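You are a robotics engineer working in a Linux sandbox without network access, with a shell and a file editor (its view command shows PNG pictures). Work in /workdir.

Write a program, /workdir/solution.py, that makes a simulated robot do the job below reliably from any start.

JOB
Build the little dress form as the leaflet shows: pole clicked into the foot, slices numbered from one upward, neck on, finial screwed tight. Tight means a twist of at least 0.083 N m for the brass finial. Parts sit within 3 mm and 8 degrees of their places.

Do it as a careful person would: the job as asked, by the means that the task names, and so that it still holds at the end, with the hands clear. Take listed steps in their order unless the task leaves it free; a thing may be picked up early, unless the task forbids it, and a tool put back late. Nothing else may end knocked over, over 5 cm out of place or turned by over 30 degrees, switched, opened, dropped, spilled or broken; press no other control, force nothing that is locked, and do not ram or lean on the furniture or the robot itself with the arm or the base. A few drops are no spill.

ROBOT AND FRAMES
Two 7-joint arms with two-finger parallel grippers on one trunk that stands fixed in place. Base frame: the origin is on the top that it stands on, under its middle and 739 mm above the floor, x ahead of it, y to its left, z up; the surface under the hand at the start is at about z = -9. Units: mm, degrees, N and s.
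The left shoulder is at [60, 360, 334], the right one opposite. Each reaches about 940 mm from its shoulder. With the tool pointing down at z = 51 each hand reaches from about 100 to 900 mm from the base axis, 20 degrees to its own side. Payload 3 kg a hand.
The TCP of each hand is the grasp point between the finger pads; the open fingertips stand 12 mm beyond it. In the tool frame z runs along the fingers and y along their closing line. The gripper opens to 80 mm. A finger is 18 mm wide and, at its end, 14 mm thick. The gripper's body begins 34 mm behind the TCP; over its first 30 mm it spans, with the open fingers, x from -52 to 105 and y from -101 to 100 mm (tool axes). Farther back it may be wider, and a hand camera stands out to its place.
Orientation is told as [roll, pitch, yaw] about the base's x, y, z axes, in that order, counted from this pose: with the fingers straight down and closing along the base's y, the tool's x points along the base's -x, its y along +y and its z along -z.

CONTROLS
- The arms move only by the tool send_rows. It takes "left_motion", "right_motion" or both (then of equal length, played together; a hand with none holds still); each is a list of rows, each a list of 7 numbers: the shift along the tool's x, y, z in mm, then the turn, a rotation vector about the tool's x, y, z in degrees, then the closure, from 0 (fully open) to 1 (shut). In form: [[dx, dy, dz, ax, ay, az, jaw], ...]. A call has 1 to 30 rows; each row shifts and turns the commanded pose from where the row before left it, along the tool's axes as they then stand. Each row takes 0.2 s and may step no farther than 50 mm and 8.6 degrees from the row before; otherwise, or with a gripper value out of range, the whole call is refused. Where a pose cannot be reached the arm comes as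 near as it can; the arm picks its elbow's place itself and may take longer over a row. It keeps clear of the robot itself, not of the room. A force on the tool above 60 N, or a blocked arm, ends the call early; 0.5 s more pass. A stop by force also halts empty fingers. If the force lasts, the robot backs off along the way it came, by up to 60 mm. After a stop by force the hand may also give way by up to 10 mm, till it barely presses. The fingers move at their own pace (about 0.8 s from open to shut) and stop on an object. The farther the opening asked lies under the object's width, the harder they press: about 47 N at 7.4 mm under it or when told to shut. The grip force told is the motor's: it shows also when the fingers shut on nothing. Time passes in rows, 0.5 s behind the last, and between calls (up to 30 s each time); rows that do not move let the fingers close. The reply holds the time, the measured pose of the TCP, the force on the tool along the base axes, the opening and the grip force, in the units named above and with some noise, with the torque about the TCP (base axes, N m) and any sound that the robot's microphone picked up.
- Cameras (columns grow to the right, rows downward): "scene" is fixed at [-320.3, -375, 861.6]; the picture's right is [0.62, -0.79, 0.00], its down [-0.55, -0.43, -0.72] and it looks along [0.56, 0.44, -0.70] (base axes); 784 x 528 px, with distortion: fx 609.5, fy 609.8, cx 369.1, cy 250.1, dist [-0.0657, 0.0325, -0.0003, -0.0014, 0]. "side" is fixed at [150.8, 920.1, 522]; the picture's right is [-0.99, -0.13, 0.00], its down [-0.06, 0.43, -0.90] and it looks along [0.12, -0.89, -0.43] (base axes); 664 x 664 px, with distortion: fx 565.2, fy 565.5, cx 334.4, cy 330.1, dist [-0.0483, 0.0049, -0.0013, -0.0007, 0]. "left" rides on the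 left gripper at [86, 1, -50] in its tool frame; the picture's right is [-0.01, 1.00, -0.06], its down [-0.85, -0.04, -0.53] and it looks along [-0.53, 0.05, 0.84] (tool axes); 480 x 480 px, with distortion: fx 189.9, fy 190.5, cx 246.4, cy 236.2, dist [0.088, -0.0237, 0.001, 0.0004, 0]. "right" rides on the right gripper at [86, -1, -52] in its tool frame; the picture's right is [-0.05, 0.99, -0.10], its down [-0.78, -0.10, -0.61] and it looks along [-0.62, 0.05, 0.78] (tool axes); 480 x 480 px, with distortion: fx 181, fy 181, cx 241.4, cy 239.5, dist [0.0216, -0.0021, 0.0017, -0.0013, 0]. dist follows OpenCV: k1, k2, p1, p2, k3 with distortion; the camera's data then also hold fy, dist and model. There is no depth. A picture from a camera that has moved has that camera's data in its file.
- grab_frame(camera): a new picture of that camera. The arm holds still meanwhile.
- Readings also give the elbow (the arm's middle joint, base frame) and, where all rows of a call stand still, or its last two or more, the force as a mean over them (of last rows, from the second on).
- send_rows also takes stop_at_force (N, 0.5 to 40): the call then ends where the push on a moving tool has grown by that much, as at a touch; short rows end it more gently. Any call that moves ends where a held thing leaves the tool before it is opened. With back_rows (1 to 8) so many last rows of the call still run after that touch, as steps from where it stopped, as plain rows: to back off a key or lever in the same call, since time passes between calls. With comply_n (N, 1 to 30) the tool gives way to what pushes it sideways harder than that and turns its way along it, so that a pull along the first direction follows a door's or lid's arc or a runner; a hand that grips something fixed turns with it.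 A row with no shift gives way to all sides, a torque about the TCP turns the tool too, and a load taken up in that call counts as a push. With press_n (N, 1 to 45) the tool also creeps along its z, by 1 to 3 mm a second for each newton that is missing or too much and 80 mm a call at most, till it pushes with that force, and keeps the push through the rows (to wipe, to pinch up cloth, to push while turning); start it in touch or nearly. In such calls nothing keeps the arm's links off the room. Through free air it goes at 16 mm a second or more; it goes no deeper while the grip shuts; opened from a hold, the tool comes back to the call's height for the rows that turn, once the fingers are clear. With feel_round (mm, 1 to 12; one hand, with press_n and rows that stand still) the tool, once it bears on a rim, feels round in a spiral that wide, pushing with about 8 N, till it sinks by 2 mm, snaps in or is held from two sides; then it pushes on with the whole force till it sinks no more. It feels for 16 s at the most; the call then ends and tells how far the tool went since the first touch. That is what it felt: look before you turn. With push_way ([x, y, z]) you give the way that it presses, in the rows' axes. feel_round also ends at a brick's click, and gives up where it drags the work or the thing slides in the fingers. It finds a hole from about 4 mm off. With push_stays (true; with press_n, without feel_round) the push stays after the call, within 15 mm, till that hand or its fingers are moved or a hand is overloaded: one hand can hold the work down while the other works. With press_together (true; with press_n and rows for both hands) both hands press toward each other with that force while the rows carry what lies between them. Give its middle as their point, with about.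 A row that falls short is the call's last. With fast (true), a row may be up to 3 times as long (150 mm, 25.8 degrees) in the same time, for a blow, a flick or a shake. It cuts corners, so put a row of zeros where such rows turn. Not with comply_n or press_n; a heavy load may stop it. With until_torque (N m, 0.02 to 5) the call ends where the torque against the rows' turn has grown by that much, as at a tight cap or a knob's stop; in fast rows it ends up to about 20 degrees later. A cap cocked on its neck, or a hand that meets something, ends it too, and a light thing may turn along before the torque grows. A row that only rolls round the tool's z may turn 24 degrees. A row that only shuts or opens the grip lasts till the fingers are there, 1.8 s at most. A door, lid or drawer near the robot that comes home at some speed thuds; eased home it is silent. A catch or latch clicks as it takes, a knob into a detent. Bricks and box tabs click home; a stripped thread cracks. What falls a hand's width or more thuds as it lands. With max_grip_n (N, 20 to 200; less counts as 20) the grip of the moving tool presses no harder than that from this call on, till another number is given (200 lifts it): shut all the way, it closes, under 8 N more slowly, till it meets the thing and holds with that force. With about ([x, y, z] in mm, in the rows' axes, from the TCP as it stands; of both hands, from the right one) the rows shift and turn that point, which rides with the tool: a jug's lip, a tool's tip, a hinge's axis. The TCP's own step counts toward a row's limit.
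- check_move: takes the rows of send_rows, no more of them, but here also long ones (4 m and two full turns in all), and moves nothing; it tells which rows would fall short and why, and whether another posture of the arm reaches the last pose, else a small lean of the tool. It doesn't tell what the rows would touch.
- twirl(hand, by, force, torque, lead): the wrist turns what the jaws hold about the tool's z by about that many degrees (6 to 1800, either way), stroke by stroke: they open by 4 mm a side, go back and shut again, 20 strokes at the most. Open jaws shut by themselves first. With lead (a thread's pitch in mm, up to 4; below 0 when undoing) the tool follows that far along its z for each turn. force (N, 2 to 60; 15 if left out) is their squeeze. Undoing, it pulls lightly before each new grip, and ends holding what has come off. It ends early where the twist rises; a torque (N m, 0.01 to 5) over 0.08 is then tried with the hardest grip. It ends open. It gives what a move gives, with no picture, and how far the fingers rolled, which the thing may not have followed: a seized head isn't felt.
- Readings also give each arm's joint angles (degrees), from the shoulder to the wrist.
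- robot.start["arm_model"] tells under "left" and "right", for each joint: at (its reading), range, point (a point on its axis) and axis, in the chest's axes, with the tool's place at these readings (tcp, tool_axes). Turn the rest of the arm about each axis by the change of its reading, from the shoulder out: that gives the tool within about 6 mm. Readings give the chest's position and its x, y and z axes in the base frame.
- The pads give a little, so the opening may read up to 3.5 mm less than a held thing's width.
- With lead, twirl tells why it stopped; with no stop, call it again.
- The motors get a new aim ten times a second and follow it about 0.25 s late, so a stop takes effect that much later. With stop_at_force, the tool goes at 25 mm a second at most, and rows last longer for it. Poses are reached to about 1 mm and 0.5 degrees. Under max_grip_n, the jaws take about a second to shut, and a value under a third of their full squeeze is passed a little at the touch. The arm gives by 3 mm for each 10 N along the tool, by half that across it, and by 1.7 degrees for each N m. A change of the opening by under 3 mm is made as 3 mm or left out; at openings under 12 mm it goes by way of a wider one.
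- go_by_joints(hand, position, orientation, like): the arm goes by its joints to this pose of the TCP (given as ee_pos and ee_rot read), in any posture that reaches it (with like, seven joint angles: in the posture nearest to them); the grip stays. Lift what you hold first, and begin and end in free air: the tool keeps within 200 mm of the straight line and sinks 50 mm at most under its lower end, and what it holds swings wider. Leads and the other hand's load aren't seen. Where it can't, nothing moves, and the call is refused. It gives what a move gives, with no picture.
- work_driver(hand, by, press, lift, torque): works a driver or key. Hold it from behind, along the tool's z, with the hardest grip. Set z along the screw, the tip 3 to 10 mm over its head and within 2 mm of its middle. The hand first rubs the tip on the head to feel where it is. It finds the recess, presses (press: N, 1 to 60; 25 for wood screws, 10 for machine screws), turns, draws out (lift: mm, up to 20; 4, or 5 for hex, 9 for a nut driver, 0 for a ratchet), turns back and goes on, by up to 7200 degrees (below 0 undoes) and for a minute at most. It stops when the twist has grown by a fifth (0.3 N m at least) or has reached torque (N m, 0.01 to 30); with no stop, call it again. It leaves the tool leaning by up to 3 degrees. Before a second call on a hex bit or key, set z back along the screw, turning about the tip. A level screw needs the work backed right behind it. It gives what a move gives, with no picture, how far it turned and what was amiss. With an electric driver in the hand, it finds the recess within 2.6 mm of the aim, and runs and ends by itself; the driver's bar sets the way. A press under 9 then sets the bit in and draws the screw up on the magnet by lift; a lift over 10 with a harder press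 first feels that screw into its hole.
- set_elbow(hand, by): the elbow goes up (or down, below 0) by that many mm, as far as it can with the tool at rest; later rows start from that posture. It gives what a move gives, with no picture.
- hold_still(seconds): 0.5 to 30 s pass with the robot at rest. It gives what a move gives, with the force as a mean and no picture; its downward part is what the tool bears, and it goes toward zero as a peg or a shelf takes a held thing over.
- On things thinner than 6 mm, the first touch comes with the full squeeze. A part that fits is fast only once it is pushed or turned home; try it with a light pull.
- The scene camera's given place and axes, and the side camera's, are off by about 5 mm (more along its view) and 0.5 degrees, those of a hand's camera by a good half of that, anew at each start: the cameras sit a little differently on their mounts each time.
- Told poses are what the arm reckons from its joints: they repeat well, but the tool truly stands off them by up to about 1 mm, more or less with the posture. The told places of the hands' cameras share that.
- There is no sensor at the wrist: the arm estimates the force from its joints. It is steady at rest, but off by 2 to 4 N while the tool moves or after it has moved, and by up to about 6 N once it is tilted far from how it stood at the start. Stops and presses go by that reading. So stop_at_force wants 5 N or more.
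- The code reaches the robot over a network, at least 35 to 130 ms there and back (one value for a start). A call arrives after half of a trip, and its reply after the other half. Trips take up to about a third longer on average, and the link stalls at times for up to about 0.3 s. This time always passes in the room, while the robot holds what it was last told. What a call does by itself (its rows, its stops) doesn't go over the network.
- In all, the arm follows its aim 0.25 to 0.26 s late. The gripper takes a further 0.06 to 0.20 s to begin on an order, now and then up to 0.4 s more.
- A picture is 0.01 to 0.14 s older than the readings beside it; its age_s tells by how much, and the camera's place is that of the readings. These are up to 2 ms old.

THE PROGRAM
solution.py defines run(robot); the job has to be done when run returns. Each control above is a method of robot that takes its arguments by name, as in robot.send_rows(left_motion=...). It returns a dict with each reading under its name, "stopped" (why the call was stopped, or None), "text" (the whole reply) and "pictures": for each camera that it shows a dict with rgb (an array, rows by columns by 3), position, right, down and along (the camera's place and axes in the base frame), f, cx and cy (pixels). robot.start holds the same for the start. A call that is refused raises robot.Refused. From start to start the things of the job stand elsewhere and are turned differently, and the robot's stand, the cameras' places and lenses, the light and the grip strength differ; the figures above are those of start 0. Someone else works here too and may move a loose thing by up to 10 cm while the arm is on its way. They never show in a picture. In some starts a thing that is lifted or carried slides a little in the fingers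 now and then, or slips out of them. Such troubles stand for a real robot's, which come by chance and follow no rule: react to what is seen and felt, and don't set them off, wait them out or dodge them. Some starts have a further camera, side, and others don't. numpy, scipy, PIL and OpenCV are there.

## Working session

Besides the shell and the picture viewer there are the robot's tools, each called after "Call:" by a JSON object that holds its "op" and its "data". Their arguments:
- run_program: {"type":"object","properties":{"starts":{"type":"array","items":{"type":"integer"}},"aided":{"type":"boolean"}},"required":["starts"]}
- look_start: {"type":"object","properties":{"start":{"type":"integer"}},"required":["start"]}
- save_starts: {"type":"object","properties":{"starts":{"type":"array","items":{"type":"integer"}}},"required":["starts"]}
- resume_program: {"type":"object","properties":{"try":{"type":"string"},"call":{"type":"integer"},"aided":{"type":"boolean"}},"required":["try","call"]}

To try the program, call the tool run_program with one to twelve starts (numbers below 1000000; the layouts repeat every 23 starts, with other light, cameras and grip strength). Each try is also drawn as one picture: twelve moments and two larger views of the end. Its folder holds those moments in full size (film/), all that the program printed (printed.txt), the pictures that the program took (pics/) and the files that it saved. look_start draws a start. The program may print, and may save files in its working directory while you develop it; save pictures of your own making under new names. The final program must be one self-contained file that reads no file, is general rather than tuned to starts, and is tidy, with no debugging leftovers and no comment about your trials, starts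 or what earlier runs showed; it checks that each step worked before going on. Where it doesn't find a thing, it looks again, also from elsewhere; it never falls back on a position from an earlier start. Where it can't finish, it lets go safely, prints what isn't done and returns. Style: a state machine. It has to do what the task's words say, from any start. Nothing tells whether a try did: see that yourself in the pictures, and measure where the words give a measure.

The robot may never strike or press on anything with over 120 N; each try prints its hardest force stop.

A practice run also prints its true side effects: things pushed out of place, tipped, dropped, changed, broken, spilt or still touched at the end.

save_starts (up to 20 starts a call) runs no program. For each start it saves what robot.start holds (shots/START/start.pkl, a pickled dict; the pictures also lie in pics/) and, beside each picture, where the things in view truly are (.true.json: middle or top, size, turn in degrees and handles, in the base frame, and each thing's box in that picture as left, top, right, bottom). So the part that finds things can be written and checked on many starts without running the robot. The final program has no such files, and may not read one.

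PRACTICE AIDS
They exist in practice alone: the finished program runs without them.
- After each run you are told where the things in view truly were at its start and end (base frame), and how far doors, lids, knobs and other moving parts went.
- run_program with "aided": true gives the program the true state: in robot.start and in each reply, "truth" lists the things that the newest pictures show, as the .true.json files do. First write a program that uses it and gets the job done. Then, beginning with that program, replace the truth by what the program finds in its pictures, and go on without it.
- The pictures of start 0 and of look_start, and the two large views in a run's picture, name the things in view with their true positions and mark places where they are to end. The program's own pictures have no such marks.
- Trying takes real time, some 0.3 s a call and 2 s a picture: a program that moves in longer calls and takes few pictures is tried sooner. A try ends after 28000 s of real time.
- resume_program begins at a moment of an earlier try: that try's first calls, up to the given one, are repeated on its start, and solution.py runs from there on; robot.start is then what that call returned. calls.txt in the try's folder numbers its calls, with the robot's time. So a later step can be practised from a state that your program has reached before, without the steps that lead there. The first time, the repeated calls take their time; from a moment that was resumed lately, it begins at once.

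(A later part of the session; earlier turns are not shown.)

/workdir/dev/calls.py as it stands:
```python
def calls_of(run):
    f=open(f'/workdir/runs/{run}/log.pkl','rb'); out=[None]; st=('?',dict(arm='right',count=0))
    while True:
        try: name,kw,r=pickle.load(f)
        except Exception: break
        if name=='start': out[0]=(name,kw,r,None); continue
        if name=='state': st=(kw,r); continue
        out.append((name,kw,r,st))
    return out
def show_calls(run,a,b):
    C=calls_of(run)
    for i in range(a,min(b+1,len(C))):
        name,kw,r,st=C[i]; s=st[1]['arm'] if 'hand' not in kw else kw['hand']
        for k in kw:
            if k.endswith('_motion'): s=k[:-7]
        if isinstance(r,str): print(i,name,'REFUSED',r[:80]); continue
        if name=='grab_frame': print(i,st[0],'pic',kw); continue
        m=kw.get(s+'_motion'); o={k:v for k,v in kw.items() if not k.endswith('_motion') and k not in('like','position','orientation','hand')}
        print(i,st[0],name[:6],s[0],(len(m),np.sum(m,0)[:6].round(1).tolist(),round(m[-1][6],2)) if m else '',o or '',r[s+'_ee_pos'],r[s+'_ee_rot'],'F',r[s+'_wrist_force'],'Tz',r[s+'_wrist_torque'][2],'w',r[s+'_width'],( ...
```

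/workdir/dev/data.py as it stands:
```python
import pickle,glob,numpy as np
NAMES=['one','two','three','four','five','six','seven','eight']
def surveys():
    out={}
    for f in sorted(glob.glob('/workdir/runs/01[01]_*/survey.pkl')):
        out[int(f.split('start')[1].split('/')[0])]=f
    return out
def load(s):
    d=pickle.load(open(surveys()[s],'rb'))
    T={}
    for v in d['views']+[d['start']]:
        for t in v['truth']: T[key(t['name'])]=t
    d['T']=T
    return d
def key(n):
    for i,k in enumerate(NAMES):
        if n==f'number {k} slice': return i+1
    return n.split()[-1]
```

```bash
cd /workdir && cat src/60_job.py; cat dev/drop1.py; cat dev/deploy.sh
```

```text
# ---------------------------------------------------------------- the job

class State(Enum):
    SURVEY = auto()    # look the bench over and find everything on it
    FETCH = auto()     # take up the next part
    SET_DOWN = auto()  # lay it on a free spot, so that it can be taken better
    LINE_UP = auto()   # bring it over the form
    LOWER = auto()     # put it into the foot, over the pole or onto the stud
    REGRIP = auto()    # take a new hold of the pole or the finial where it stands on the form
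    CLICK = auto()     # push the pole home
    SCREW = auto()     # run the finial down its thread by one stroke
    TIGHTEN = auto()   # twist it on, and feel whether it is tight
    INSPECT = auto()   # let go, and see that the part sits in its place
    RECOVER = auto()   # get the hand free after a step went wrong
    LEAVE = auto()     # let go and take the hands away
    DONE = auto()


FASTENING = {"pole": State.CLICK, "finial": State.SCREW}

# Slices that narrow toward their top squeeze out of a hard grip on their sides, the steepest even out of a light one.
TAPERED, STEEPEST = (3, 7, 8), 8

# Where the left hand looks from, as position and roll, pitch and yaw; the right hand mirrors it.
OUTLOOKS = np.array([(400, 300, 250, 0, 0, 60), (340, 60, 240, 0, 20, 0), (380, 300, 240, 0, -20, -90),
                     (380, 40, 230, 0, 35, -90), (340, 140, 250, 0, 15, -180)], float)


class Builder:
    """The state machine. Each state's method does its step, checks it, and names the next state."""

    PATIENCE = 8  # setbacks with one part
    TIGHT, DOUBT = 0.083, 0.04  # N m: the twist that is asked, and how far a feel of it may be off

    def __init__(self, robot):
        self.link = Link(robot)
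        self.arms = [Arm(side, self.link) for side in ("left", "right")]
        self.room = Room([arm.chain.shoulder for arm in self.arms])
        for arm, other in zip(self.arms, self.arms[::-1]):
            arm.room, arm.other = self.room, other
        self.count = self.surveys = 0
        self.setbacks = self.slips = 0  # with the present part
        self.twists = []       # the twists felt on the finial, stroke by stroke
        self.tried = []        # the grips used on the present part
        self.fastened = set()  # the parts that were felt to be fast
        self.way = None        # the tool's poses from over the form down onto it
        self.axis = DOWN       # the finial's pose in the tool's frame while it is turned

    @property
    def part(self):
        return ORDER[self.count]

    @property
    def form(self):
        return self.room.things["form"]

    @property
    def slippery(self):
        return self.part == STEEPEST or (self.part in TAPERED and self.slips > 0)

    def run(self, state=State.SURVEY):
        while state is not State.DONE:
            try:
                if self.setbacks > self.PATIENCE and state is not State.RECOVER:
                    state = State.LEAVE
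                state = getattr(self, state.name.lower())()
            except (Trouble, self.link.robot.Refused) as trouble:
                print(f"{state.name}: {trouble}")
                self.setbacks += 1
                state = {State.LEAVE: State.DONE, State.RECOVER: State.LEAVE}.get(state, State.RECOVER)
        left = ORDER[self.count:]
        print("Not done: " + ", ".join(map(title, left)) if left else "The dress form is built.")

    def next_part(self):
        self.count, self.tried = self.count + 1, []
        self.setbacks = self.slips = 0
        self.form.shape = form_shape(self.count)
        return State.FETCH if self.count < len(ORDER) else State.LEAVE

    def tour(self):
        """Pictures of the bench from both hands, from somewhat other places each time."""
        chance, views = np.random.default_rng(self.surveys), []
        for arm in (self.arm, self.arm.other):
            arm.other.stow()
            if not arm.held:
                arm.set_jaws(80)
            for outlook in OUTLOOKS + bool(self.surveys) * chance.uniform(-1, 1, OUTLOOKS.shape) * [50, 50, 10, 0, 5, 20]:
                outlook = outlook * [1, arm.outward, 1, 1, 1, arm.outward]
                T = tool_pose(outlook[:3] + 30 * UP * bool(self.count), outlook[3:])
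                q, gaps, _ = arm.postures([[T]])
                if gaps[0] > 10:
                    arm.travel(T, q[0, 0])
                    views.append(arm.look(arm.held))
        self.surveys += 1
        return views

    def survey(self):
        if not self.surveys:
            for arm in self.arms:
                arm.rise(max(0, 380 - arm.aim[2, 3]))
        views = self.tour()
        take_stock(views, self.room, self.count)
        if self.arm.held:
            self.room.things.pop(self.part, None)
            return State.LINE_UP
        if self.part in self.room.things:
            return State.FETCH
        height = find_mounted(self.part, best_views(views, self.form.world(SEATS[self.part] * UP), 5), self.form)
        if height < 12 and self.part in FASTENING.keys() - self.fastened:
            return State.REGRIP
        if height > 3:
            raise Trouble(f"{title(self.part)} is neither in its place nor to be seen on the bench")
        return self.next_part()

    def fetch(self):
        body = self.room.things.get(self.part)
        if body is None:
            return State.SURVEY
        holds = [Hold.LOW, Hold.WALL] * self.slippery + [Hold.SIDES, Hold.SNUG] + [Hold.WALL] * (body.name in SLICES)
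        grip = next(filter(None, (choose_grip(self.arms, self.room, body, hold, self.tried) for hold in holds)), None)
        if grip is None:
            raise Trouble(f"no hand can get at {title(body.name)}")
        self.arm = arm = grip.arm
        arm.other.stow()
        arm.set_jaws(grip.opening)
        arm.travel(way_out(grip.tool(body))[-1], grip.q)
        if not recognise(body, arm.look(), self.room.others(body.name), spread(2, 0.3, 0.5, 3)):
            raise Trouble(f"{title(body.name)} is not where it was")
        down, lifted, free = way_out(grip.tool(body))
        arm.slide(lifted)
        touch = 1.5 * (grip.hold is Hold.WALL)
        if arm.slide(moved(down, -touch * UP), 5, stop_at_force=7) and arm.T[2, 3] > down[2, 3] + 2.5:
            self.tried.append(grip)
            raise Trouble(f"the fingers met something on the way to {title(body.name)}")
        arm.set_jaws(min(body.breadth, grip.opening - 4) - 11, 20 if self.part in TAPERED and grip.hold in (Hold.SIDES, Hold.SNUG) else 200)
        if not arm.gripping:
            raise Trouble(f"the fingers missed {title(body.name)}")
        self.tried.append(grip)
        arm.held = body.at(inv(arm.T) @ body.T)
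        if arm.slide(lifted, 10) or arm.slide(free) or not arm.gripping:
            self.slips += 1
            raise Trouble(f"{title(body.name)} did not come up")
        del self.room.things[body.name]
        self.check_load()
        return State.LINE_UP

    def check_load(self):
        """Sees how the part lies in the fingers, and gives the view."""
        view = self.arm.look()
        held = study_load(self.arm.held, view) if self.arm.gripping else None
        if held is None:
            raise Trouble(f"{title(self.part)} is not in the fingers as it should be")
        self.arm.held = held
        return view

    def line_up(self):
        arm = self.arm
        arm.other.stow()
        ways = mount_ways(arm, self.form, arm.held)
        q, gaps, costs = arm.postures(ways, opening=arm.release)
        costs = strain(gaps, costs) + np.abs(q[:, 0] - arm.q).max(1) / 100
        if np.isinf(costs.min()) or not can_mount(arm.held):
            return State.SET_DOWN
        k = costs.argmin()
        arm.travel(ways[k][0], q[k, 0])
        view = self.check_load()
        if not study_form(self.form, self.count, view, [arm.held.at(view.tool @ arm.held.T), *self.room.others("form")]):
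            self.setbacks += 1
            return State.SURVEY
        self.way = mount_ways(arm, self.form, arm.held)[k]
        if arm.slide(moved(self.way[1], 12 * UP)):
            raise Trouble(f"{title(self.part)} did not get over the form")
        return State.LOWER

    def lower(self):
        """Where the part comes down on a rim, it is lifted a little and tried at spots round about."""
        arm, (_, entry, deep), depth = self.arm, self.way, -1
        rim, inside, beyond = {"pole": (0, 14, 3), "finial": (0, 1, 3)}.get(self.part, (TIP - SHOULDER, 20, 0))
        self.link.sounds = ""
        ring = apply(pose(angles=(0, 0, 30 * self.setbacks)), disc(0.8 + 0.6 * (self.setbacks % 2), 0, 5))
        for shift in np.vstack([np.zeros((2, 3)), ring]):
            arm.slide_exactly(moved(entry, shift + (3 - depth) * UP))
            arm.slide(moved(deep, shift - beyond * UP), 3, stop_at_force=7)
            depth = entry[2, 3] - arm.T[2, 3]
            if DEBUG: print("   lowered %.1f" % depth, shift[:2], "off", (arm.T @ arm.held.T - entry @ arm.held.T)[:2, 3])
            if not arm.gripping or depth < rim - 4:
                break
            if depth > inside:
                self.axis = arm.held.T
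                aslant = self.part == "pole" and (tilt_of(arm.T) > 12 or arm.held.T[2, 3] < 135 * arm.held.scale)
                return State.REGRIP if aslant else FASTENING.get(self.part, State.INSPECT)
            arm.rise(3)
        raise Trouble(f"{title(self.part)} did not go onto the form")

    def regrip(self):
        arm, name = self.arm, self.part
        point = self.form.world((SHOULDER + (14.5 if name == "finial" else -15)) * UP)
        if arm.held:
            arm.let_go()
            arm.slide(arm.aim @ pose(-30 * UP))
        if norm(arm.T[:3, 3] - point) < 20 and tilt_of(arm.T) < 6:
            arm.roll(-arm.roll_room(-1), 20)
        else:
            ways = [[tool_pose(point + rise * UP, (0, 0, yaw)) for rise in (0, 50)] for yaw in range(0, 360, 30)]
            arm.other.stow()
            _, k, q = cheapest(arm, ways, np.zeros(len(ways)), 44)
            if k is None:
                self.arm = arm.other
                raise Trouble(f"no room for the {arm.side} hand over the form")
            arm.set_jaws(44)
            arm.travel(ways[k][1], q)
        tool = tool_pose(point, (0, 0, yaw_of(arm.aim @ DOWN)))
        if arm.slide(tool, 5, stop_at_force=7):
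            raise Trouble(f"the fingers met something on the way to {title(name)}")
        arm.set_jaws(0, 30 if name == "finial" and len(self.twists) < 20 else 200)
        if not arm.gripping:
            raise Trouble(f"the fingers missed {title(name)}")
        self.axis = DOWN
        return FASTENING[name]

    def click(self):
        arm, rest = self.arm, self.arm.aim
        arm.held = None
        while "snap" not in self.link.sounds and arm.aim[2, 3] > rest[2, 3] - 35:
            missing = 54 - arm.reading("wrist_force")[2]
            if missing < 3 or arm.rise(-min(6, missing / 4), 2):
                break
        pushed = arm.reading("wrist_force")[2]
        arm.slide(moved(rest, (arm.T[2, 3] - rest[2, 3]) * UP), 5)
        if "snap" not in self.link.sounds and pushed < 48:
            raise Trouble("the pole did not click")
        self.fastened.add("pole")
        return State.INSPECT

    def screw(self):
        arm = self.arm
        arm.held = None
        arm.rise(-2)
        arm.roll(arm.roll_room(1) - 10, 8, self.axis, until_torque=0.2)
        return State.TIGHTEN

    def tighten(self):
        """The twist on the finial is the torque that goes when the fingers open. It has to be felt twice."""
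        arm = self.arm
        arm.rise(arm.T[2, 3] - arm.aim[2, 3])
        arm.roll(8, 2, self.axis)
        torque = arm.reading("wrist_torque")[2]
        arm.set_jaws(arm.width + 12)
        self.twists.append(torque - arm.reading("wrist_torque")[2])
        if DEBUG: print("   twist %.2f" % self.twists[-1], arm.reading("wrist_force"), arm.T[:3, 3], arm.q[6])
        if sum(twist > self.TIGHT + self.DOUBT for twist in self.twists) > 1:
            self.fastened.add("finial")
            return State.INSPECT
        if not len(self.twists) % 25:
            self.setbacks += 3
            raise Trouble("the finial does not get tight")
        arm.rise(6)
        return State.REGRIP

    def inspect(self):
        arm, form = self.arm, self.form
        arm.let_go()
        arm.rise(form.world((TIP + (50 if self.part == "finial" else 34)) * UP)[2] - arm.aim[2, 3])
        if find_mounted(self.part, [arm.look()], form) > 3:
            raise Trouble(f"{title(self.part)} is not to be seen in its place")
        return self.next_part()

    def set_down(self):
        arm = self.arm
        tool, q = choose_rest(arm, self.room, self.slippery)
        down, lifted, free = way_out(tool)
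        arm.travel(free, q)
        arm.slide(lifted, 5, stop_at_force=7) or arm.slide(down, 5, stop_at_force=7)
        body = arm.held.at(down @ arm.held.T)
        arm.let_go()
        arm.slide(moved(lifted, max(0, arm.T[2, 3] - down[2, 3]) * UP))
        arm.slide(free)
        self.setbacks += 1
        return self.refind(body.at(pose([*body.T[:2, 3], self.room.board[2, 3]], (0, 0, yaw_of(body.T)))))

    def refind(self, body):
        """Looks whether a part lies about where the hand left it."""
        view = self.arm.look()
        if body.name in SLICES:
            body.T = read_marks(view, [body.name], body.T, body.scale, 30, span(60, 5))[body.name][1]
            settle(body, [view], self.room)
        if not recognise(body, view, self.room.others(body.name), spread(3, 0.3, 0.5, 5)):
            return State.SURVEY
        self.room.things[body.name] = body
        return State.FETCH

    def recover(self):
        arm = self.arm
        self.link.call("hold_still", seconds=1)
        if arm.held and arm.gripping:
            self.room.things.pop(self.part, None)
            arm.withdraw(45)
            return State.LINE_UP if self.setbacks % 3 else State.SET_DOWN
        arm.let_go()
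        arm.withdraw(40)
        arm.set_jaws(70)
        body = self.room.things.get(self.part)
        return self.refind(body.at(body.T)) if body else State.SURVEY

    def leave(self):
        if self.arm.held and self.arm.gripping:
            self.set_down()
        for arm in (self.arm, self.arm.other):
            arm.stow()
        return State.DONE


def run(robot):
    Builder(robot).run()
# drops each listed part once on its way to the form
_line=Builder.line_up; _done=set()
def line_up(self):
    arm=self.arm
    if not _done: _done.add(np.random.default_rng(int(abs(self.link.robot.start['left_ee_pos'][0]*10))+SEED))
    rng=[r for r in _done if not isinstance(r,(str,int))][0]
    if self.part in DROP and self.part not in _done:
        _done.add(self.part); s=rng.uniform(0,.6); d=(self.form.T-arm.T)[:3,3]*[s,s,0]
        T=moved(arm.aim,d+[0,0,rng.uniform(40,130)])
        q,g,_=arm.postures([[T]])
        if g[0]>3: arm.travel(T)
        arm.set_jaws(min(80,arm.width+6)); print('Dropped',self.part)
        raise Trouble('dropped')
    return _line(self)
Builder.line_up=line_up
SEED=0; DROP=('pole',1,2,3,4,5,6,7,'neck','finial')
#!/bin/sh
cd /workdir; cat src/*.py dev/wrap.py "$@" > solution.py; python3 -m py_compile solution.py && wc -l solution.py
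```

```bash
cd /workdir && cat dev/wrap.py; cat dev/part.sh; cat dev/brief.py; ls runs | tail -12; python3 dev/brief.py 037
```

```text
# ---- dev wrapper
DEBUG = True
import builtins
_out=None
def print(*a):
    global _out
    if _out is None: _out=open('log.txt','w')
    builtins.print(*a,file=_out,flush=True)
    t=str(a[0])
    if t[:1].isupper(): builtins.print(*a)
import pickle, time, traceback
np.set_printoptions(precision=2, suppress=True, linewidth=170)
def key_(n):
    for i,k in enumerate(['one','two','three','four','five','six','seven','eight']):
        if n==f'number {k} slice': return i+1
    return n.split()[-1]
def pack(r):
    r=dict(r); r['pictures']={k:{**p,'rgb':cv2.imencode('.png',p['rgb'],[cv2.IMWRITE_PNG_COMPRESSION,1])[1]} for k,p in r.get('pictures',{}).items()}
    return r
class Spy:
    def __init__(s,robot):
        s.r=robot; s.Refused=robot.Refused; s.start=robot.start; s.n=0; s.pics=0; s.truth={}
        s.f=None if 'replay' in vars(type(robot)) else open('log.pkl','wb'); s.put(('start',{},pack(robot.start)))
    def put(s,x):
        if s.f: pickle.dump(x,s.f); s.f.flush()
    def __getattr__(s,name):
        def call(**kw):
            s.n+=1
            try: r=getattr(s.r,name)(**kw)
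            except s.Refused as e:
                s.put((name,kw,str(e))); print('   !refused',s.n,name,str(e)[:110]); raise
            s.put((name,kw,pack(r))); s.pics+=name=='grab_frame'
            for t in r.get('truth',[]) if name=='grab_frame' else []: s.truth[key_(t['name'])]=t
            odd=[l[:90] for l in r['text'].split('\n') if l.startswith(('heard','stopped','fingers rolled')) or 'leant' in l or 'short' in l]
            if odd: print('   !',s.n,name,odd)
            return r
        return call
def _state(name):
    old=getattr(Builder,name)
    def new(self):
        spy=self.link.robot; t=time.process_time()
        print(f"{name} {ORDER[min(self.count,10)]} call {spy.n} pic {spy.pics} t {self.link.readings['clock']}")
        spy.put(('state',name,dict(count=self.count,arm=self.arm.side,things={k:(b.T,b.scale) for k,b in self.room.things.items()},board=self.room.board,scale=self.room.scale,
            eyes=[a.eye.error.copy() for a in self.arms],casts=[a.eye.cast for a in self.arms],held=self.arm.held and (self.arm.held.name,self.arm.held.T),way=self.way,surveys=self.surveys,aims=[(a.aim,a.opening) for a in self.arms])))
        try: return old(self)
        finally:
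            a=self.arm
            if name=='survey':
                print('   eyes',[a.eye.error[:3] for a in self.arms],'scale %.3f'%self.room.scale,'cpu %.0f'%(time.process_time()-t),{k:round(np.degrees(np.arccos(b.T[2,2].clip(-1,1)))) for k,b in self.room.things.items() if b.T[2,2]<.9995})
                E=[b.world(b.shape.height/2*UP)-spy.truth[k]['centre'] for k,b in self.room.things.items() if k in spy.truth and k in ORDER]
                if E: print('   err mean',np.mean(E,0),'max',np.abs(E).max(0))
            if name in('fetch','line_up') and a.held:
                H=DOWN@a.held.T
                print('   held',a.side,H[:3,3],Rotation.from_matrix(H[:3,:3]).as_euler('xyz',degrees=True).round(1),'w',a.width,'tool',a.reading('ee_pos'),a.reading('ee_rot'))
            if name=='line_up' and self.way: print('   hover off',(a.T-self.way[1])[:3,3],'form',self.form.T[:3,3],'%.1f'%yaw_of(self.form.T),[spy.truth['foot'][k] for k in('centre','yaw')] if 'foot' in spy.truth else '')
    setattr(Builder,name,new)
for _s in State:
    if _s is not State.DONE: _state(_s.name.lower())
_run=run
def run(robot):
    try: _run(Spy(robot))
    except Exception: print(traceback.format_exc())
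#!/bin/bash
# part.sh RUN PART [lines]
awk -v p="$2" '/^[a-z_]+ [a-z0-9]+ call/{on=($2==p)} on' runs/$1/log.txt | grep -v -E "reads|knob|hover off|eyes|err mean" | sed 's/; the c.*//; s/send_rows //' | cut -c1-150 | head -${3:-60}
import sys,re,glob
for d in sorted(glob.glob(f'/workdir/runs/{sys.argv[1]}_start*'),key=lambda d:int(d.split('start')[1])):
    L=open(d+'/log.txt').read().split('\n'); part=None; low={}; m={}; tw=[]; ev=[]
    for l in L:
        g=re.match(r'([a-z_]+) (\w+) call (\d+)',l)
        if g: st,part=g[1],g[2]; ev+=[f'{st}:{part}'] if st in('survey','set_down') and g[3]!='0' else []
        if 'lowered' in l: low[part]=low.get(part,0)+1
        if l.startswith('   mounted'): m.setdefault(part,[]).append((l.split()[2],l.replace(']','').split()[-1]))
        if l.startswith('   twist'): tw.append(l.split()[1])
        if 'left the tool' in l: ev.append(f'LOST {part} in {st}')
        if 'refused' in l: ev.append('refused')
        if 'Traceback' in l: ev.append('CRASH')
    print(d.split('/')[-1],'pecks',{k:v for k,v in low.items() if v>1},'weak',{k:v for k,v in m.items() if any(float(a)<.65 or abs(float(b))>2 for a,b in v)},'\n    twist',' '.join(tw),'\n   ',ev)
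035_start0
035_start3
035_start6
035_start8
036_start15
036_start16
036_start24
036_start41
037_start0
037_start15
037_start6
037_start8
037_start0 pecks {} weak {} 
    twist  
    ['survey:pole', 'survey:pole', 'survey:pole', 'survey:pole', 'survey:pole', 'survey:pole', 'survey:pole', 'survey:pole']
037_start6 pecks {} weak {'pole': [('0.63', '-1.43')], '2': [('0.82', '2.18')]} 
    twist  
    ['survey:pole', 'survey:1', 'set_down:1', 'survey:2', 'survey:3', 'survey:4', 'survey:5', 'survey:6', 'set_down:6', 'survey:7', 'set_down:8', 'survey:neck', 'set_down:neck', 'refused', 'refused', 'refused', 'refused', 'refused', 'refused', 'refused', 'refused', 'refused', 'set_down:neck', 'refused', 'refused', 'refused', 'refused', 'refused', 'refused', 'refused', 'refused', 'refused', 'set_down:neck', 'refused', 'refused', 'refused', 'refused', 'refused', 'refused', 'refused', 'refused', 'refused', 'set_down:neck', 'refused', 'refused', 'refused', 'refused', 'refused', 'refused', 'refused', 'refused', 'refused', 'set_down:neck', 'refused', 'refused', 'refused', 'refused', 'refused', 'refused', 'refused', 'refused', 'refused', 'set_down:neck', 'refused', 'refused', 'refused', 'refused', 'refused', 'refused', 'refused', 'refused', 'refused', 'set_down:neck', 'refused', 'refused', 'refused', 'refused', 'refused', 'refused', 'refused', 'refused', 'refused', 'set_down:neck', 'refused', 'refused', 'refused', 'refused', 'refused', 'refused', 'refused', 'refused', 'refused', 'set_down:neck', 'refused', 'refused', 'refused', 'refused', 'refused', 'refused', 'refused', 'refused', 'refused']
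037_start8 pecks {} weak {} 
    twist  
    ['survey:pole', 'survey:1', 'survey:2', 'set_down:2', 'refused', 'refused', 'refused', 'refused', 'survey:2', 'survey:3', 'survey:4', 'survey:5', 'LOST 5 in fetch', 'survey:5', 'LOST 5 in fetch', 'survey:5', 'LOST 5 in fetch', 'survey:5', 'LOST 5 in fetch', 'survey:5', 'survey:5', 'LOST 5 in fetch']
037_start15 pecks {} weak {} 
    twist  
    ['survey:pole', 'survey:pole', 'survey:pole']
```

```bash
cd /workdir && cat dev/vt.py; cat py
```

```text
import sys; sys.path.insert(0,'/workdir/dev')
from sol import *
import sol, pickle, time
from data import load, key, surveys
def eyes_of(st): return {s:Eye(st['pictures'][s],tool_pose(st[s+'_ee_pos'],st[s+'_ee_rot'])) for s in ('left','right')}
def views_of(d,eyes=None):
    eyes=eyes or eyes_of(d['start'])
    return [View(p,eyes[s],v.get('opening',80)) for v in d['views'] for s,p in v['pictures'].items()]
def true_bodies(T):
    sc=T['board']['size'][0]/656 if 'board' in T else T['pole']['size'][2]/167.2
    B={}
    for k,t in T.items():
        if k not in SHAPES or k in ('board','leaflet'): continue
        z=t['foot_top_z'][0] if t['tilt']<1 else t['centre'][2]-SHAPES[k].height*sc/2
        B[k]=Body(k,SHAPES[k],pose([*t['centre'][:2],z],(0,0,t['yaw'])),sc)
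    B['holder']=Body('holder',SHAPES['holder'],moved(B['pole'].T,(0,0,-4)),sc)
    return B
def draw(view,bodies,centre=None,half=60,size=300,others=(),dots=True):
    c=view.project(np.array(centre,float))[0] if centre is not None else np.array([240,240.])
    k=size/(2*half); M=np.array([[k,0,size/2-k*c[0]],[0,k,size/2-k*c[1]]])
    im=cv2.warpAffine(view.image.astype('u1'),M,(size,size),flags=cv2.INTER_CUBIC)
    for b in bodies if dots else []:
        e=Edges(view,b,[*bodies,*others])
        if not len(e): continue
        pts,px,n,_=e.geometry(view,b); off,tr=e.match(view,px,n,2)
        for p,o,t in zip(px@M[:,:2].T+M[:,2],off,tr):
            cv2.circle(im,tuple((p*8).astype(int)),6,(0,255,0) if abs(o)<.8 and t>.3 else (255,0,0),-1,cv2.LINE_AA,3)
    return im
def near(view,b,size=300,**kw):
    c=b.world(np.array([0,0,b.shape.height/2])); r=norm(b.shape.points-[0,0,b.shape.height/2],axis=1).max()
    half=1.25*r*view.focal[0]/max(30,(c-view.place)@view.T[:3,2])
    return draw(view,[b],c,half,size,**kw)
def save(ims,cols,name='a'):
    ims=list(ims)+[ims[0]*0]*(-len(ims)%cols)
    cv2.imwrite(f'/workdir/pics/{name}.png',np.vstack([np.hstack(ims[i:i+cols]) for i in range(0,len(ims),cols)])[...,::-1])
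def label(im,t):
    cv2.putText(im,str(t),(3,14),0,.45,(255,255,0),1,cv2.LINE_AA); return im
def close(run='014_start35'):
    d=pickle.load(open(f'/workdir/runs/{run}/close.pkl','rb')); V=views_of(d); B=true_bodies(d['T'])
    return d,V,B
def near_views(V,b,n=3):
    c=b.world(np.array([[0,0,b.shape.height*(.9 if b.name=='pole' else .5)]]))
    return sorted([v for v in V if v.shows(c)[0] and np.abs(v.project(c)[0]-240).max()<190],key=lambda v:norm(v.place-c))[:n]
def stock(V,verbose=False):
    room=Room([np.array([60,360,334.]),np.array([60,-360,334.])])
    board=find_board(V); room.furnish(board.T,board.scale)
    foot=room.things['foot']=find_foot(V,room)
    T=board.T@pose(HOLDER_ON_BOARD*board.scale,(0,0,90))
    room.things['holder']=Body('holder',SHAPES['holder'],T,board.scale)
    room.things['pole']=Body('pole',SHAPES['pole'],moved(T,(0,0,4)),board.scale)
    room.things['leaflet']=find_leaflet(V,room)
    room.things.update(find_parts(V,room,[*SLICES,'neck','finial']))
    bs=[board]+[b for k,b in room.things.items() if k!='leaflet']
    q=fit(bs,V,[LOOSE if tilt_of(b.T)>.5 else LEVEL for b in bs],calibrate=True,reaches=(3,3,2,2,1.5))
    room.furnish(board.T,board.scale)
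    return room,{b.name:x for b,x in zip(bs,q)}
def report(s,room,q,T):
    bad=[];E=[]
    for k in [*SLICES,'neck','finial','foot','pole','leaflet']:
        b=room.things.get(k); t=T[k]
        if b is None: bad.append(f'{k} MISSING'); continue
        c=b.world(np.array([96.5,0,0] if k=='leaflet' else [0,0,b.shape.height/2])); e=c-t['centre']; dy=wrap(yaw_of(b.T)-t['yaw']-90*(k=='leaflet'),180)*(k!='finial')
        if k=='leaflet': e[2]=0
        E.append(e[2])
        if norm(e[:2])>(1.3 if k!='leaflet' else 5) or abs(e[2])>2.5 or abs(dy)>2.5 or abs(tilt_of(b.T)-t['tilt'])>2.5: bad.append(f"{k} {e.round(1)} yaw {dy:.1f} tilt {tilt_of(b.T):.0f}/{t['tilt']}")
    print(s,'dz %.1f'%np.median(E),'q',np.array([q.get(k,0) for k in [*SLICES,'neck','finial','foot','pole']]),bad)
exec(open('/workdir/dev/aid.py').read())
class Fake:
    def __init__(s,st): s.start=st
def layout_room(s):
    import json,glob
    st=pickle.load(open(f'/workdir/shots/{s}/start.pkl','rb')); T={}
    for f in glob.glob(f'/workdir/shots/{s}/pics/*.true.json'):
        for t in json.load(open(f))['things']: T[key_(t['name'])]=t
    for k in surveys():
        if k%23==s: d=load(k); T=d['T']; st=d['start']
    link,room,L,R=make_arms(Fake(st)); true_room(room,T)
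    for a in (L,R): link.readings[a.side+'_joint angles']=a.park_q
    return link,room,L,R,T
def why(arm,q,opening):
    m,r,l=arm.chain.cover(q,arm.hand(opening)); mv=l>=2; out=[]
    for b in arm.room.stand+arm.room.around+list(arm.room.things.values()):
        g=b.gap(m[:,mv],(r+8*(l<6))[mv]); i=np.unravel_index(g.argmin(),g.shape); out.append((round(g.min()),b.name,int(l[mv][i[1]]),m[:,mv][i].round().tolist()))
    th,sz,tl=arm.other.chain.cover(arm.other.park_q[None],HAND_ROUGH)
    ap=cdist(m.reshape(-1,3),th[0]).reshape(len(q),len(r),-1)-r[:,None]-sz; i=np.unravel_index(ap.argmin(),ap.shape); out.append((round(ap.min()-10),'other',int(l[i[1]]),int(tl[i[2]])))
    far,near=l>=5,l<=1; own=norm(m[:,far,None]-m[:,None,near],axis=-1)-r[far,None]-r[near]; out.append((round(own.min()-10),'own'))
    return sorted(out,key=lambda x:x[0])[:2]
def unpack(r):
    r=dict(r); r['pictures']={k:{**p,'rgb':cv2.imdecode(p['rgb'],1)} for k,p in r.get('pictures',{}).items()}
    return r
def read_log(run):
    """list of pictures: dict(state, part, view, snap (state at its start), after (next state's snap), truth, call)"""
    import glob
    f=open(glob.glob(f'/workdir/runs/{run}/log.pkl')[0],'rb'); out=[]; rd={}; n=0; pend=[]
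    while True:
        try: name,kw,r=pickle.load(f)
        except Exception: break
        if name=='start': st=unpack(r); rd.update(r); continue
        if name=='state':
            for p in pend: p['after']=r
            pend=[]; state,snap=kw,r; continue
        n+=1
        if isinstance(r,str): continue
        if name!='grab_frame': rd.update(r); continue
        side=kw['camera']; out.append(dict(state=state,part=ORDER[min(snap['count'],10)],snap=snap,after=snap,raw=r,side=side,width=rd[side+'_width'],call=n,start=st,k=len(pend),truth={key_(t['name']):t for t in r.get('truth',[])})); pend.append(out[-1])
    return out
def view_of(p,eye=None):
    if eye is None:
        eye=eyes_of(p['start'])[p['side']]; i=p['side']=='right'; eye.error=p['after']['eyes'][i].copy(); eye.cast=p['after']['casts'][i]
    return View(unpack(p['raw'])['pictures'][p['side']],eye,p['width'])
def thing_of(snap,k):
    T,sc=snap['things'][k]; return Body(k,form_shape(snap['count']) if k=='form' else SHAPES[k],T.copy(),sc)
def held_of(snap): return Body(snap['held'][0],SHAPES[snap['held'][0]],snap['held'][1].copy(),snap['scale'])
def hs(b):
    H=DOWN@b.T; return np.r_[H[:3,3],Rotation.from_matrix(H[:3,:3]).as_euler('xyz',degrees=True)].round(1)
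exec(open('/workdir/dev/calls.py').read())
def tours(run):
    """list of surveys: list of picture records"""
    P=[p for p in read_log(run) if p['state']=='survey']; out=[]
    for p in P:
        if p['k']==0: out.append([])
        out[-1].append(p)
    return out
def tour_views(S,after=False):
    eyes=eyes_of(S[0]['start']); sn=S[0]['after' if after else 'snap']
    for i,s in enumerate(('left','right')): eyes[s].error=sn['eyes'][i].copy(); eyes[s].cast=sn['casts'][i]
    T={}
    for p in S: T.update(p['truth'])
    return [view_of(p,eyes[p['side']]) for p in S],T
def new_room(): return Room([np.array([60,360,334.]),np.array([60,-360,334.])])
#!/bin/sh
# dev helper: build, then run python code from stdin with the dev tools loaded
cd /workdir; rm -f pics/a.png; dev/build.sh
{ echo "import sys; sys.path.insert(0,'/workdir/dev')"; echo "from vt import *"; echo "np.set_printoptions(precision=2,suppress=True,linewidth=170)"; cat; } > /tmp/t_$$.py
OMP_NUM_THREADS=1 OPENBLAS_NUM_THREADS=1 python3 /tmp/t_$$.py "$@"
```

```bash
cd /workdir && cp -r src dev/keep/src_w6 && dev/deploy.sh
```

```text
1966 solution.py
```

Call:
{"op": "run_program", "data": {"starts": [12,13,14,17,18,20]}}

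```text
start 12: the program ran to its end; ended at 596 s after 361 calls; force stops 0; side effects: none; picture: runs/038_start12/film.png
truly, at the start (base frame, mm): iron foot middle [304.0, -76.0, 25.0], turned -106.0 degrees; number one slice middle [334.0, 72.0, 4.0], turned -162.0 degrees; number two slice middle [230.0, 216.0, 4.0], turned 135.0 degrees; number three slice middle [197.0, -84.0, 4.0], turned 46.0 degrees; number four slice middle [413.0, 166.0, 4.0], turned -101.0 degrees; number five slice middle [440.0, -33.0, 4.0], turned 28.0 degrees; number six slice middle [261.0, -222.0, 4.0], turned 152.0 degrees; number seven slice middle [204.0, -383.0, 4.0], turned -139.0 degrees; number eight slice middle [410.0, -393.0, 4.0], turned 133.0 degrees; wooden neck middle [364.0, 248.0, 5.0], turned 55.0 degrees; flat pole middle [400.0, -184.0, 87.0], turned 84.0 degrees; brass finial middle [195.0, 59.0, 11.0], turned 4.0 degrees; leaflet middle [590.0, -78.0, 123.0], turned -99.0 degrees; blue work board middle [320.0, -68.0, 6.0], turned -96.0 degrees; orange t-shirt middle [354.0, 446.0, 21.0], its own corners (two of the hem, then the upper outer ends) [[363.0, 411.0, -3.0], [370.0, 437.0, -8.0], [446.0, 493.0, -8.0], [250.0, 431.0, -8.0]], the middle of its top edge [342.0, 492.0, -8.0], 21% lying open
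truly, at the end (base frame, mm): iron foot middle [305.0, -77.0, 25.0], turned -107.0 degrees; number one slice middle [306.0, -77.0, 60.0], turned -107.0 degrees; number two slice middle [306.0, -77.0, 76.0], turned 72.0 degrees; number three slice middle [305.0, -76.0, 91.0], turned 72.0 degrees; number four slice middle [305.0, -77.0, 107.0], turned 73.0 degrees; number five slice middle [306.0, -77.0, 122.0], turned 73.0 degrees; number six slice middle [305.0, -76.0, 137.0], turned 73.0 degrees; number seven slice middle [306.0, -76.0, 153.0], turned -107.0 degrees; number eight slice middle [305.0, -76.0, 168.0], turned -107.0 degrees; wooden neck middle [306.0, -77.0, 185.0], turned -106.0 degrees; flat pole middle [305.0, -77.0, 118.0], turned 73.0 degrees; brass finial middle [305.0, -77.0, 210.0], turned -73.0 degrees
INSPECT: the neck is not to be seen in its place
The dress form is built.

start 13: the program ran to its end; ended at 696 s after 418 calls; force stops 0; side effects: none; picture: runs/038_start13/film.png
truly, at the start (base frame, mm): iron foot middle [289.0, 6.0, 32.0], turned -179.0 degrees; number one slice middle [376.0, -186.0, 11.0], turned -156.0 degrees; number two slice middle [370.0, 328.0, 11.0], turned 165.0 degrees; number three slice middle [162.0, -4.0, 11.0], turned 179.0 degrees; number four slice middle [447.0, 188.0, 11.0], turned -167.0 degrees; number five slice middle [226.0, 352.0, 11.0], turned 132.0 degrees; number six slice middle [165.0, -146.0, 11.0], turned -124.0 degrees; number seven slice middle [320.0, 178.0, 11.0], turned 100.0 degrees; number eight slice middle [400.0, -312.0, 11.0], turned 73.0 degrees; wooden neck middle [300.0, 277.0, 12.0], turned 12.0 degrees; flat pole middle [393.0, -96.0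, 96.0], turned 81.0 degrees; brass finial middle [463.0, 338.0, 18.0], turned -42.0 degrees; leaflet middle [592.0, 19.0, 130.0], turned -98.0 degrees; orange t-shirt middle [365.0, 547.0, 28.0], its own corners (two of the hem, then the upper outer ends) [[373.0, 511.0, 4.0], [380.0, 538.0, -2.0], [457.0, 591.0, -2.0], [260.0, 535.0, -2.0]], the middle of its top edge [353.0, 593.0, -1.0], 21% lying open; blue work board middle [316.0, 27.0, 13.0], turned -99.0 degrees
truly, at the end (base frame, mm): iron foot middle [290.0, 6.0, 32.0], turned -179.0 degrees; number one slice middle [290.0, 5.0, 69.0], turned -179.0 degrees; number two slice middle [290.0, 6.0, 85.0], turned -179.0 degrees; number three slice middle [290.0, 6.0, 101.0], turned -179.0 degrees; number four slice middle [290.0, 6.0, 117.0], turned -178.0 degrees; number five slice middle [289.0, 6.0, 133.0], turned -177.0 degrees; number six slice middle [290.0, 6.0, 148.0], turned -177.0 degrees; number seven slice middle [289.0, 5.0, 164.0], turned 2.0 degrees; number eight slice middle [290.0, 6.0, 180.0], turned 1.0 degrees; wooden neck middle [289.0, 6.0, 197.0], turned 1.0 degrees; flat pole middle [290.0, 6.0, 128.0], turned -179.0 degrees; brass finial middle [290.0, 6.0, 223.0], turned -170.0 degrees
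INSPECT: the finial is not to be seen in its place
The dress form is built.

start 14: the program ran to its end; ended at 680 s after 421 calls; force stops 0; side effects: none; picture: runs/038_start14/film.png
truly, at the start (base frame, mm): iron foot middle [357.0, 131.0, 33.0], turned -100.0 degrees; number one slice middle [368.0, 24.0, 13.0], turned -18.0 degrees; number two slice middle [242.0, 251.0, 13.0], turned -130.0 degrees; number three slice middle [227.0, 91.0, 13.0], turned 35.0 degrees; number four slice middle [493.0, 450.0, 13.0], turned -113.0 degrees; number five slice middle [453.0, 242.0, 13.0], turned -166.0 degrees; number six slice middle [297.0, -136.0, 13.0], turned -100.0 degrees; number seven slice middle [377.0, 251.0, 13.0], turned 83.0 degrees; number eight slice middle [461.0, -114.0, 13.0], turned 161.0 degrees; wooden neck middle [456.0, 375.0, 14.0], turned 29.0 degrees; flat pole middle [446.0, 19.0, 95.0], turned 87.0 degrees; brass finial middle [266.0, 409.0, 20.0], turned 8.0 degrees; leaflet middle [624.0, 117.0, 132.0], turned -93.0 degrees; blue work board middle [359.0, 129.0, 14.0], turned -93.0 degrees; orange t-shirt middle [351.0, 651.0, 30.0], its own corners (two of the hem, then the upper outer ends) [[363.0, 616.0, 6.0], [367.0, 643.0, 1.0], [439.0, 704.0, 1.0], [248.0, 628.0, 1.0]], the middle of its top edge [335.0, 695.0, 1.0], 21% lying open
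truly, at the end (base frame, mm): iron foot middle [356.0, 131.0, 33.0], turned -110.0 degrees; number one slice middle [356.0, 132.0, 69.0], turned 69.0 degrees; number two slice middle [357.0, 132.0, 84.0], turned -110.0 degrees; number three slice middle [356.0, 131.0, 99.0], turned 71.0 degrees; number four slice middle [356.0, 131.0, 114.0], turned 71.0 degrees; number five slice middle [356.0, 131.0, 130.0], turned -109.0 degrees; number six slice middle [357.0, 132.0, 145.0], turned -108.0 degrees; number seven slice middle [356.0, 131.0, 160.0], turned 70.0 degrees; number eight slice middle [356.0, 131.0, 176.0], turned 71.0 degrees; wooden neck middle [356.0, 131.0, 192.0], turned 70.0 degrees; flat pole middle [356.0, 131.0, 125.0], turned 70.0 degrees; brass finial middle [356.0, 131.0, 217.0], turned -142.0 degrees
FETCH: slice 8 did not come up
The dress form is built.

start 17: the program ran to its end; ended at 594 s after 380 calls; force stops 0; side effects: none; picture: runs/038_start17/film.png
truly, at the start (base frame, mm): iron foot middle [326.0, -11.0, 26.0], turned -72.0 degrees; number one slice middle [274.0, 137.0, 6.0], turned 65.0 degrees; number two slice middle [222.0, 318.0, 4.0], turned -175.0 degrees; number three slice middle [202.0, -54.0, 6.0], turned 64.0 degrees; number four slice middle [194.0, 210.0, 6.0], turned -132.0 degrees; number five slice middle [424.0, -58.0, 6.0], turned -166.0 degrees; number six slice middle [260.0, -207.0, 6.0], turned 17.0 degrees; number seven slice middle [411.0, 153.0, 6.0], turned 33.0 degrees; number eight slice middle [401.0, -250.0, 6.0], turned 159.0 degrees; wooden neck middle [430.0, 284.0, 7.0], turned -71.0 degrees; flat pole middle [422.0, -119.0, 86.0], turned 92.0 degrees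; brass finial middle [176.0, 135.0, 11.0], turned -49.0 degrees; leaflet middle [593.0, -18.0, 125.0], turned -88.0 degrees; blue work board middle [328.0, -19.0, 7.0], turned -88.0 degrees
truly, at the end (base frame, mm): iron foot middle [327.0, -11.0, 26.0], turned -80.0 degrees; number one slice middle [327.0, -10.0, 61.0], turned -80.0 degrees; number two slice middle [327.0, -11.0, 76.0], turned 98.0 degrees; number three slice middle [327.0, -11.0, 91.0], turned -79.0 degrees; number four slice middle [327.0, -11.0, 106.0], turned 102.0 degrees; number five slice middle [327.0, -10.0, 121.0], turned -80.0 degrees; number six slice middle [327.0, -11.0, 136.0], turned -80.0 degrees; number seven slice middle [328.0, -11.0, 151.0], turned -80.0 degrees; number eight slice middle [327.0, -11.0, 166.0], turned 99.0 degrees; wooden neck middle [327.0, -11.0, 182.0], turned -81.0 degrees; flat pole middle [327.0, -11.0, 117.0], turned 99.0 degrees; brass finial middle [327.0, -11.0, 206.0], turned 89.0 degrees
The dress form is built.

start 18: the program ran to its end; ended at 747 s after 453 calls; force stops 0; side effects: none; picture: runs/038_start18/film.png
truly, at the start (base frame, mm): iron foot middle [331.0, 14.0, 31.0], turned -114.0 degrees; number one slice middle [284.0, -158.0, 10.0], turned -104.0 degrees; number two slice middle [257.0, 183.0, 10.0], turned 86.0 degrees; number three slice middle [104.0, -51.0, 4.0], turned -142.0 degrees; number four slice middle [507.0, 298.0, 10.0], turned 65.0 degrees; number five slice middle [432.0, -34.0, 10.0], turned 3.0 degrees; number six slice middle [439.0, 70.0, 10.0], turned 109.0 degrees; number seven slice middle [203.0, -320.0, 10.0], turned -89.0 degrees; number eight slice middle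 [371.0, -257.0, 10.0], turned -55.0 degrees; wooden neck middle [390.0, 321.0, 11.0], turned 98.0 degrees; flat pole middle [397.0, -125.0, 94.0], turned 76.0 degrees; brass finial middle [306.0, 331.0, 17.0], turned 9.0 degrees; leaflet middle [596.0, -76.0, 129.0], turned -105.0 degrees; orange t-shirt middle [425.0, 516.0, 27.0], its own corners (two of the hem, then the upper outer ends) [[430.0, 480.0, 3.0], [440.0, 505.0, -3.0], [521.0, 552.0, -3.0], [320.0, 514.0, -3.0]], the middle of its top edge [418.0, 563.0, -2.0], 21% lying open; blue work board middle [332.0, 3.0, 11.0], turned -104.0 degrees
truly, at the end (base frame, mm): iron foot middle [332.0, 15.0, 31.0], turned -115.0 degrees; number one slice middle [332.0, 16.0, 67.0], turned -115.0 degrees; number two slice middle [332.0, 15.0, 83.0], turned 65.0 degrees; number three slice middle [332.0, 14.0, 99.0], turned -115.0 degrees; number four slice middle [332.0, 15.0, 114.0], turned 66.0 degrees; number five slice middle [332.0, 15.0, 130.0], turned 65.0 degrees; number six slice middle [332.0, 15.0, 146.0], turned 65.0 degrees; number seven slice middle [332.0, 15.0, 161.0], turned -118.0 degrees; number eight slice middle [332.0, 15.0, 177.0], turned -115.0 degrees; wooden neck middle [332.0, 15.0, 194.0], turned 67.0 degrees; flat pole middle [332.0, 15.0, 126.0], turned 65.0 degrees; brass finial middle [332.0, 15.0, 219.0], turned -1.0 degrees
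LOWER: slice 7 did not go onto the form
FETCH: the finial is not where it was
The dress form is built.

start 20: the program ran to its end; ended at 682 s after 379 calls; force stops 0; side effects: none; picture: runs/038_start20/film.png
truly, at the start (base frame, mm): iron foot middle [387.0, 41.0, 28.0], turned -42.0 degrees; number one slice middle [246.0, -117.0, 9.0], turned -137.0 degrees; number two slice middle [483.0, 352.0, 7.0], turned 75.0 degrees; number three slice middle [105.0, 4.0, 3.0], turned 65.0 degrees; number four slice middle [344.0, 361.0, 8.0], turned 29.0 degrees; number five slice middle [331.0, -133.0, 9.0], turned -138.0 degrees; number six slice middle [460.0, 163.0, 9.0], turned -137.0 degrees; number seven slice middle [355.0, 161.0, 9.0], turned 90.0 degrees; number eight slice middle [231.0, -220.0, 9.0], turned 175.0 degrees; wooden neck middle [290.0, 156.0, 10.0], turned 120.0 degrees; flat pole middle [418.0, -92.0, 89.0], turned 82.0 degrees; brass finial middle [406.0, 293.0, 15.0], turned 173.0 degrees; leaflet middle [619.0, 56.0, 128.0], turned -100.0 degrees; orange t-shirt middle [386.0, 544.0, 26.0], its own corners (two of the hem, then the upper outer ends) [[395.0, 508.0, 2.0], [402.0, 535.0, -3.0], [478.0, 589.0, -4.0], [282.0, 531.0, -3.0]], the middle of its top edge [374.0, 590.0, -3.0], 21% lying open; blue work board middle [344.0, 24.0, 10.0], turned -98.0 degrees
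truly, at the end (base frame, mm): iron foot middle [387.0, 41.0, 28.0], turned -43.0 degrees; number one slice middle [387.0, 42.0, 63.0], turned 136.0 degrees; number two slice middle [387.0, 42.0, 78.0], turned -43.0 degrees; number three slice middle [387.0, 42.0, 93.0], turned -41.0 degrees; number four slice middle [387.0, 41.0, 108.0], turned -43.0 degrees; number five slice middle [387.0, 41.0, 124.0], turned 137.0 degrees; number six slice middle [387.0, 41.0, 139.0], turned 136.0 degrees; number seven slice middle [388.0, 41.0, 154.0], turned 137.0 degrees; number eight slice middle [387.0, 41.0, 169.0], turned -44.0 degrees; wooden neck middle [387.0, 41.0, 185.0], turned 139.0 degrees; flat pole middle [387.0, 41.0, 119.0], turned 137.0 degrees; brass finial middle [387.0, 41.0, 209.0], turned 127.0 degrees
INSPECT: slice 3 is not to be seen in its place
INSPECT: the neck is not to be seen in its place
The dress form is built.
```

```bash
cd /workdir; python3 dev/brief.py 038; grep -h refused runs/037_start6/log.txt | cut -c1-200 | head -12; grep -h refused runs/037_start8/log.txt | head; dev/part.sh 037_start6 neck 45
```

```text
038_start12 pecks {} weak {'pole': [('0.57', '-1.47')], 'neck': [('0.38', '2.92'), ('0.85', '-0.04')], 'finial': [('0.59', '2.16')]} 
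    twist 0.00 0.01 0.01 0.00 -0.01 -0.03 0.00 0.02 -0.01 -0.01 0.34 0.37 
    ['survey:neck']
038_start13 pecks {} weak {'8': [('0.62', '1.48')], 'finial': [('0.55', '0.24'), ('0.75', '0.26')]} 
    twist -0.02 0.00 -0.01 -0.01 -0.03 -0.01 -0.02 -0.01 -0.01 0.00 -0.01 0.00 0.02 0.58 0.66 
    ['set_down:8', 'refused', 'survey:finial']
038_start14 pecks {} weak {'neck': [('0.57', '0.91')]} 
    twist 0.01 0.00 -0.01 0.00 -0.01 0.01 0.00 0.04 0.16 -0.01 -0.02 0.03 0.01 0.00 -0.02 0.16 
    ['set_down:8', 'LOST 8 in fetch']
038_start17 pecks {} weak {} 
    twist 0.02 -0.11 -0.01 -0.01 0.01 -0.01 0.01 0.01 -0.02 0.00 0.02 0.00 0.26 0.27 
    ['set_down:8']
038_start18 pecks {} weak {} 
    twist 0.02 0.01 0.07 0.00 0.00 -0.03 0.01 -0.03 -0.01 0.02 0.01 0.03 0.08 0.22 0.29 
    ['survey:7', 'set_down:8', 'survey:finial']
038_start20 pecks {} weak {'3': [('0.62', '4.43'), ('0.69', '0.04')], '8': [('0.61', '0.45')], 'neck': [('0.51', '-0.5'), ('0.74', '0.1')]} 
    twist 0.00 0.15 0.11 0.00 0.01 0.01 0.02 0.18 
    ['survey:3', 'set_down:8', 'survey:neck']
   !refused 602 go_by_joints it found no way there; nothing moved
   !refused 604 go_by_joints it found no way there; nothing moved
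   !refused 606 go_by_joints it found no way there; nothing moved
   !refused 608 go_by_joints it found no way there; nothing moved
   !refused 610 go_by_joints it found no way there; nothing moved
   !refused 612 go_by_joints it found no way there; nothing moved
   !refused 614 go_by_joints it found no way there; nothing moved
   !refused 616 go_by_joints it found no way there; nothing moved
SET_DOWN: the left arm was refused its way
   !refused 618 go_by_joints it found no way there; nothing moved
   !refused 620 go_by_joints it found no way there; nothing moved
   !refused 622 go_by_joints it found no way there; nothing moved
   !refused 197 go_by_joints it found no way there; nothing moved
   !refused 199 go_by_joints it found no way there; nothing moved
   !refused 200 go_by_joints it found no way there; nothing moved
   !refused 202 go_by_joints it found no way there; nothing moved
fetch neck call 549 pic 151 t 1024.1
   recognise neck 0.96
   load 1 0.83 [ -0.86   0.63 -12.73]
   held right [ -0.86   0.63 -12.73] [  0.2  -1.2 179.9] w 27.8 tool [236.7 117.5  72.1] [-0.1  0.1 -2.9]
   ! 563 ['heard: thud']
Dropped neck
LINE_UP: dropped
recover neck call 563 pic 153 t 1046.3
survey neck call 566 pic 153 t 1050.8
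   guess neck [238.75 312.33   4.95] [0.38, 0.41]
   guess finial [234.18 313.79  11.41] [0.79, 0.6]
   guess neck [265.41  21.51   5.47] [0.96, 0.86]
fetch neck call 589 pic 163 t 1090.6
   recognise neck 0.97
   load 1 0.75 [ -5.07   0.05 -12.44]
   load 2 0.76 [ -5.13   0.   -12.41]
   held left [ -5.13   0.   -12.41] [15.7  9.  60. ] w 27.6 tool [260.1  30.9  72.3] [  0.4 -17.8 -60.8]
line_up neck call 599 pic 165 t 1121.2
   held left [ -5.13   0.   -12.41] [15.7  9.  60. ] w 27.6 tool [260.1  30.9  72.3] [  0.4 -17.8 -60.8]
set_down neck call 599 pic 165 t 1121.2
   !refused 602 go_by_joints it found no way there; nothing moved
   !refused 604 go_by_joints it found no way there; nothing moved
   !refused 606 go_by_joints it found no way there; nothing moved
   !refused 608 go_by_joints it found no way there; nothing moved
   !refused 610 go_by_joints it found no way there; nothing moved
   !refused 612 go_by_joints it found no way there; nothing moved
   !refused 614 go_by_joints it found no way there; nothing moved
   !refused 616 go_by_joints it found no way there; nothing moved
SET_DOWN: the left arm was refused its way
recover neck call 616 pic 165 t 1139.6
line_up neck call 617 pic 165 t 1141.4
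   held left [ -5.13   0.   -12.41] [15.7  9.  60. ] w 27.6 tool [374.2  86.4 383.2] [ -0.1  -0.1 -21.7]
set_down neck call 617 pic 165 t 1141.4
   !refused 618 go_by_joints it found no way there; nothing moved
   !refused 620 go_by_joints it found no way there; nothing moved
   !refused 622 go_by_joints it found no way there; nothing moved
   !refused 624 go_by_joints it found no way there; nothing moved
   !refused 626 go_by_joints it found no way there; nothing moved
   !refused 628 go_by_joints it found no way there; nothing moved
   !refused 630 go_by_joints it found no way there; nothing moved
   !refused 632 go_by_joints it found no way there; nothing moved
SET_DOWN: the left arm was refused its way
recover neck call 632 pic 165 t 1155.9
set_down neck call 633 pic 165 t 1157.7
   !refused 634 go_by_joints it found no way there; nothing moved
```

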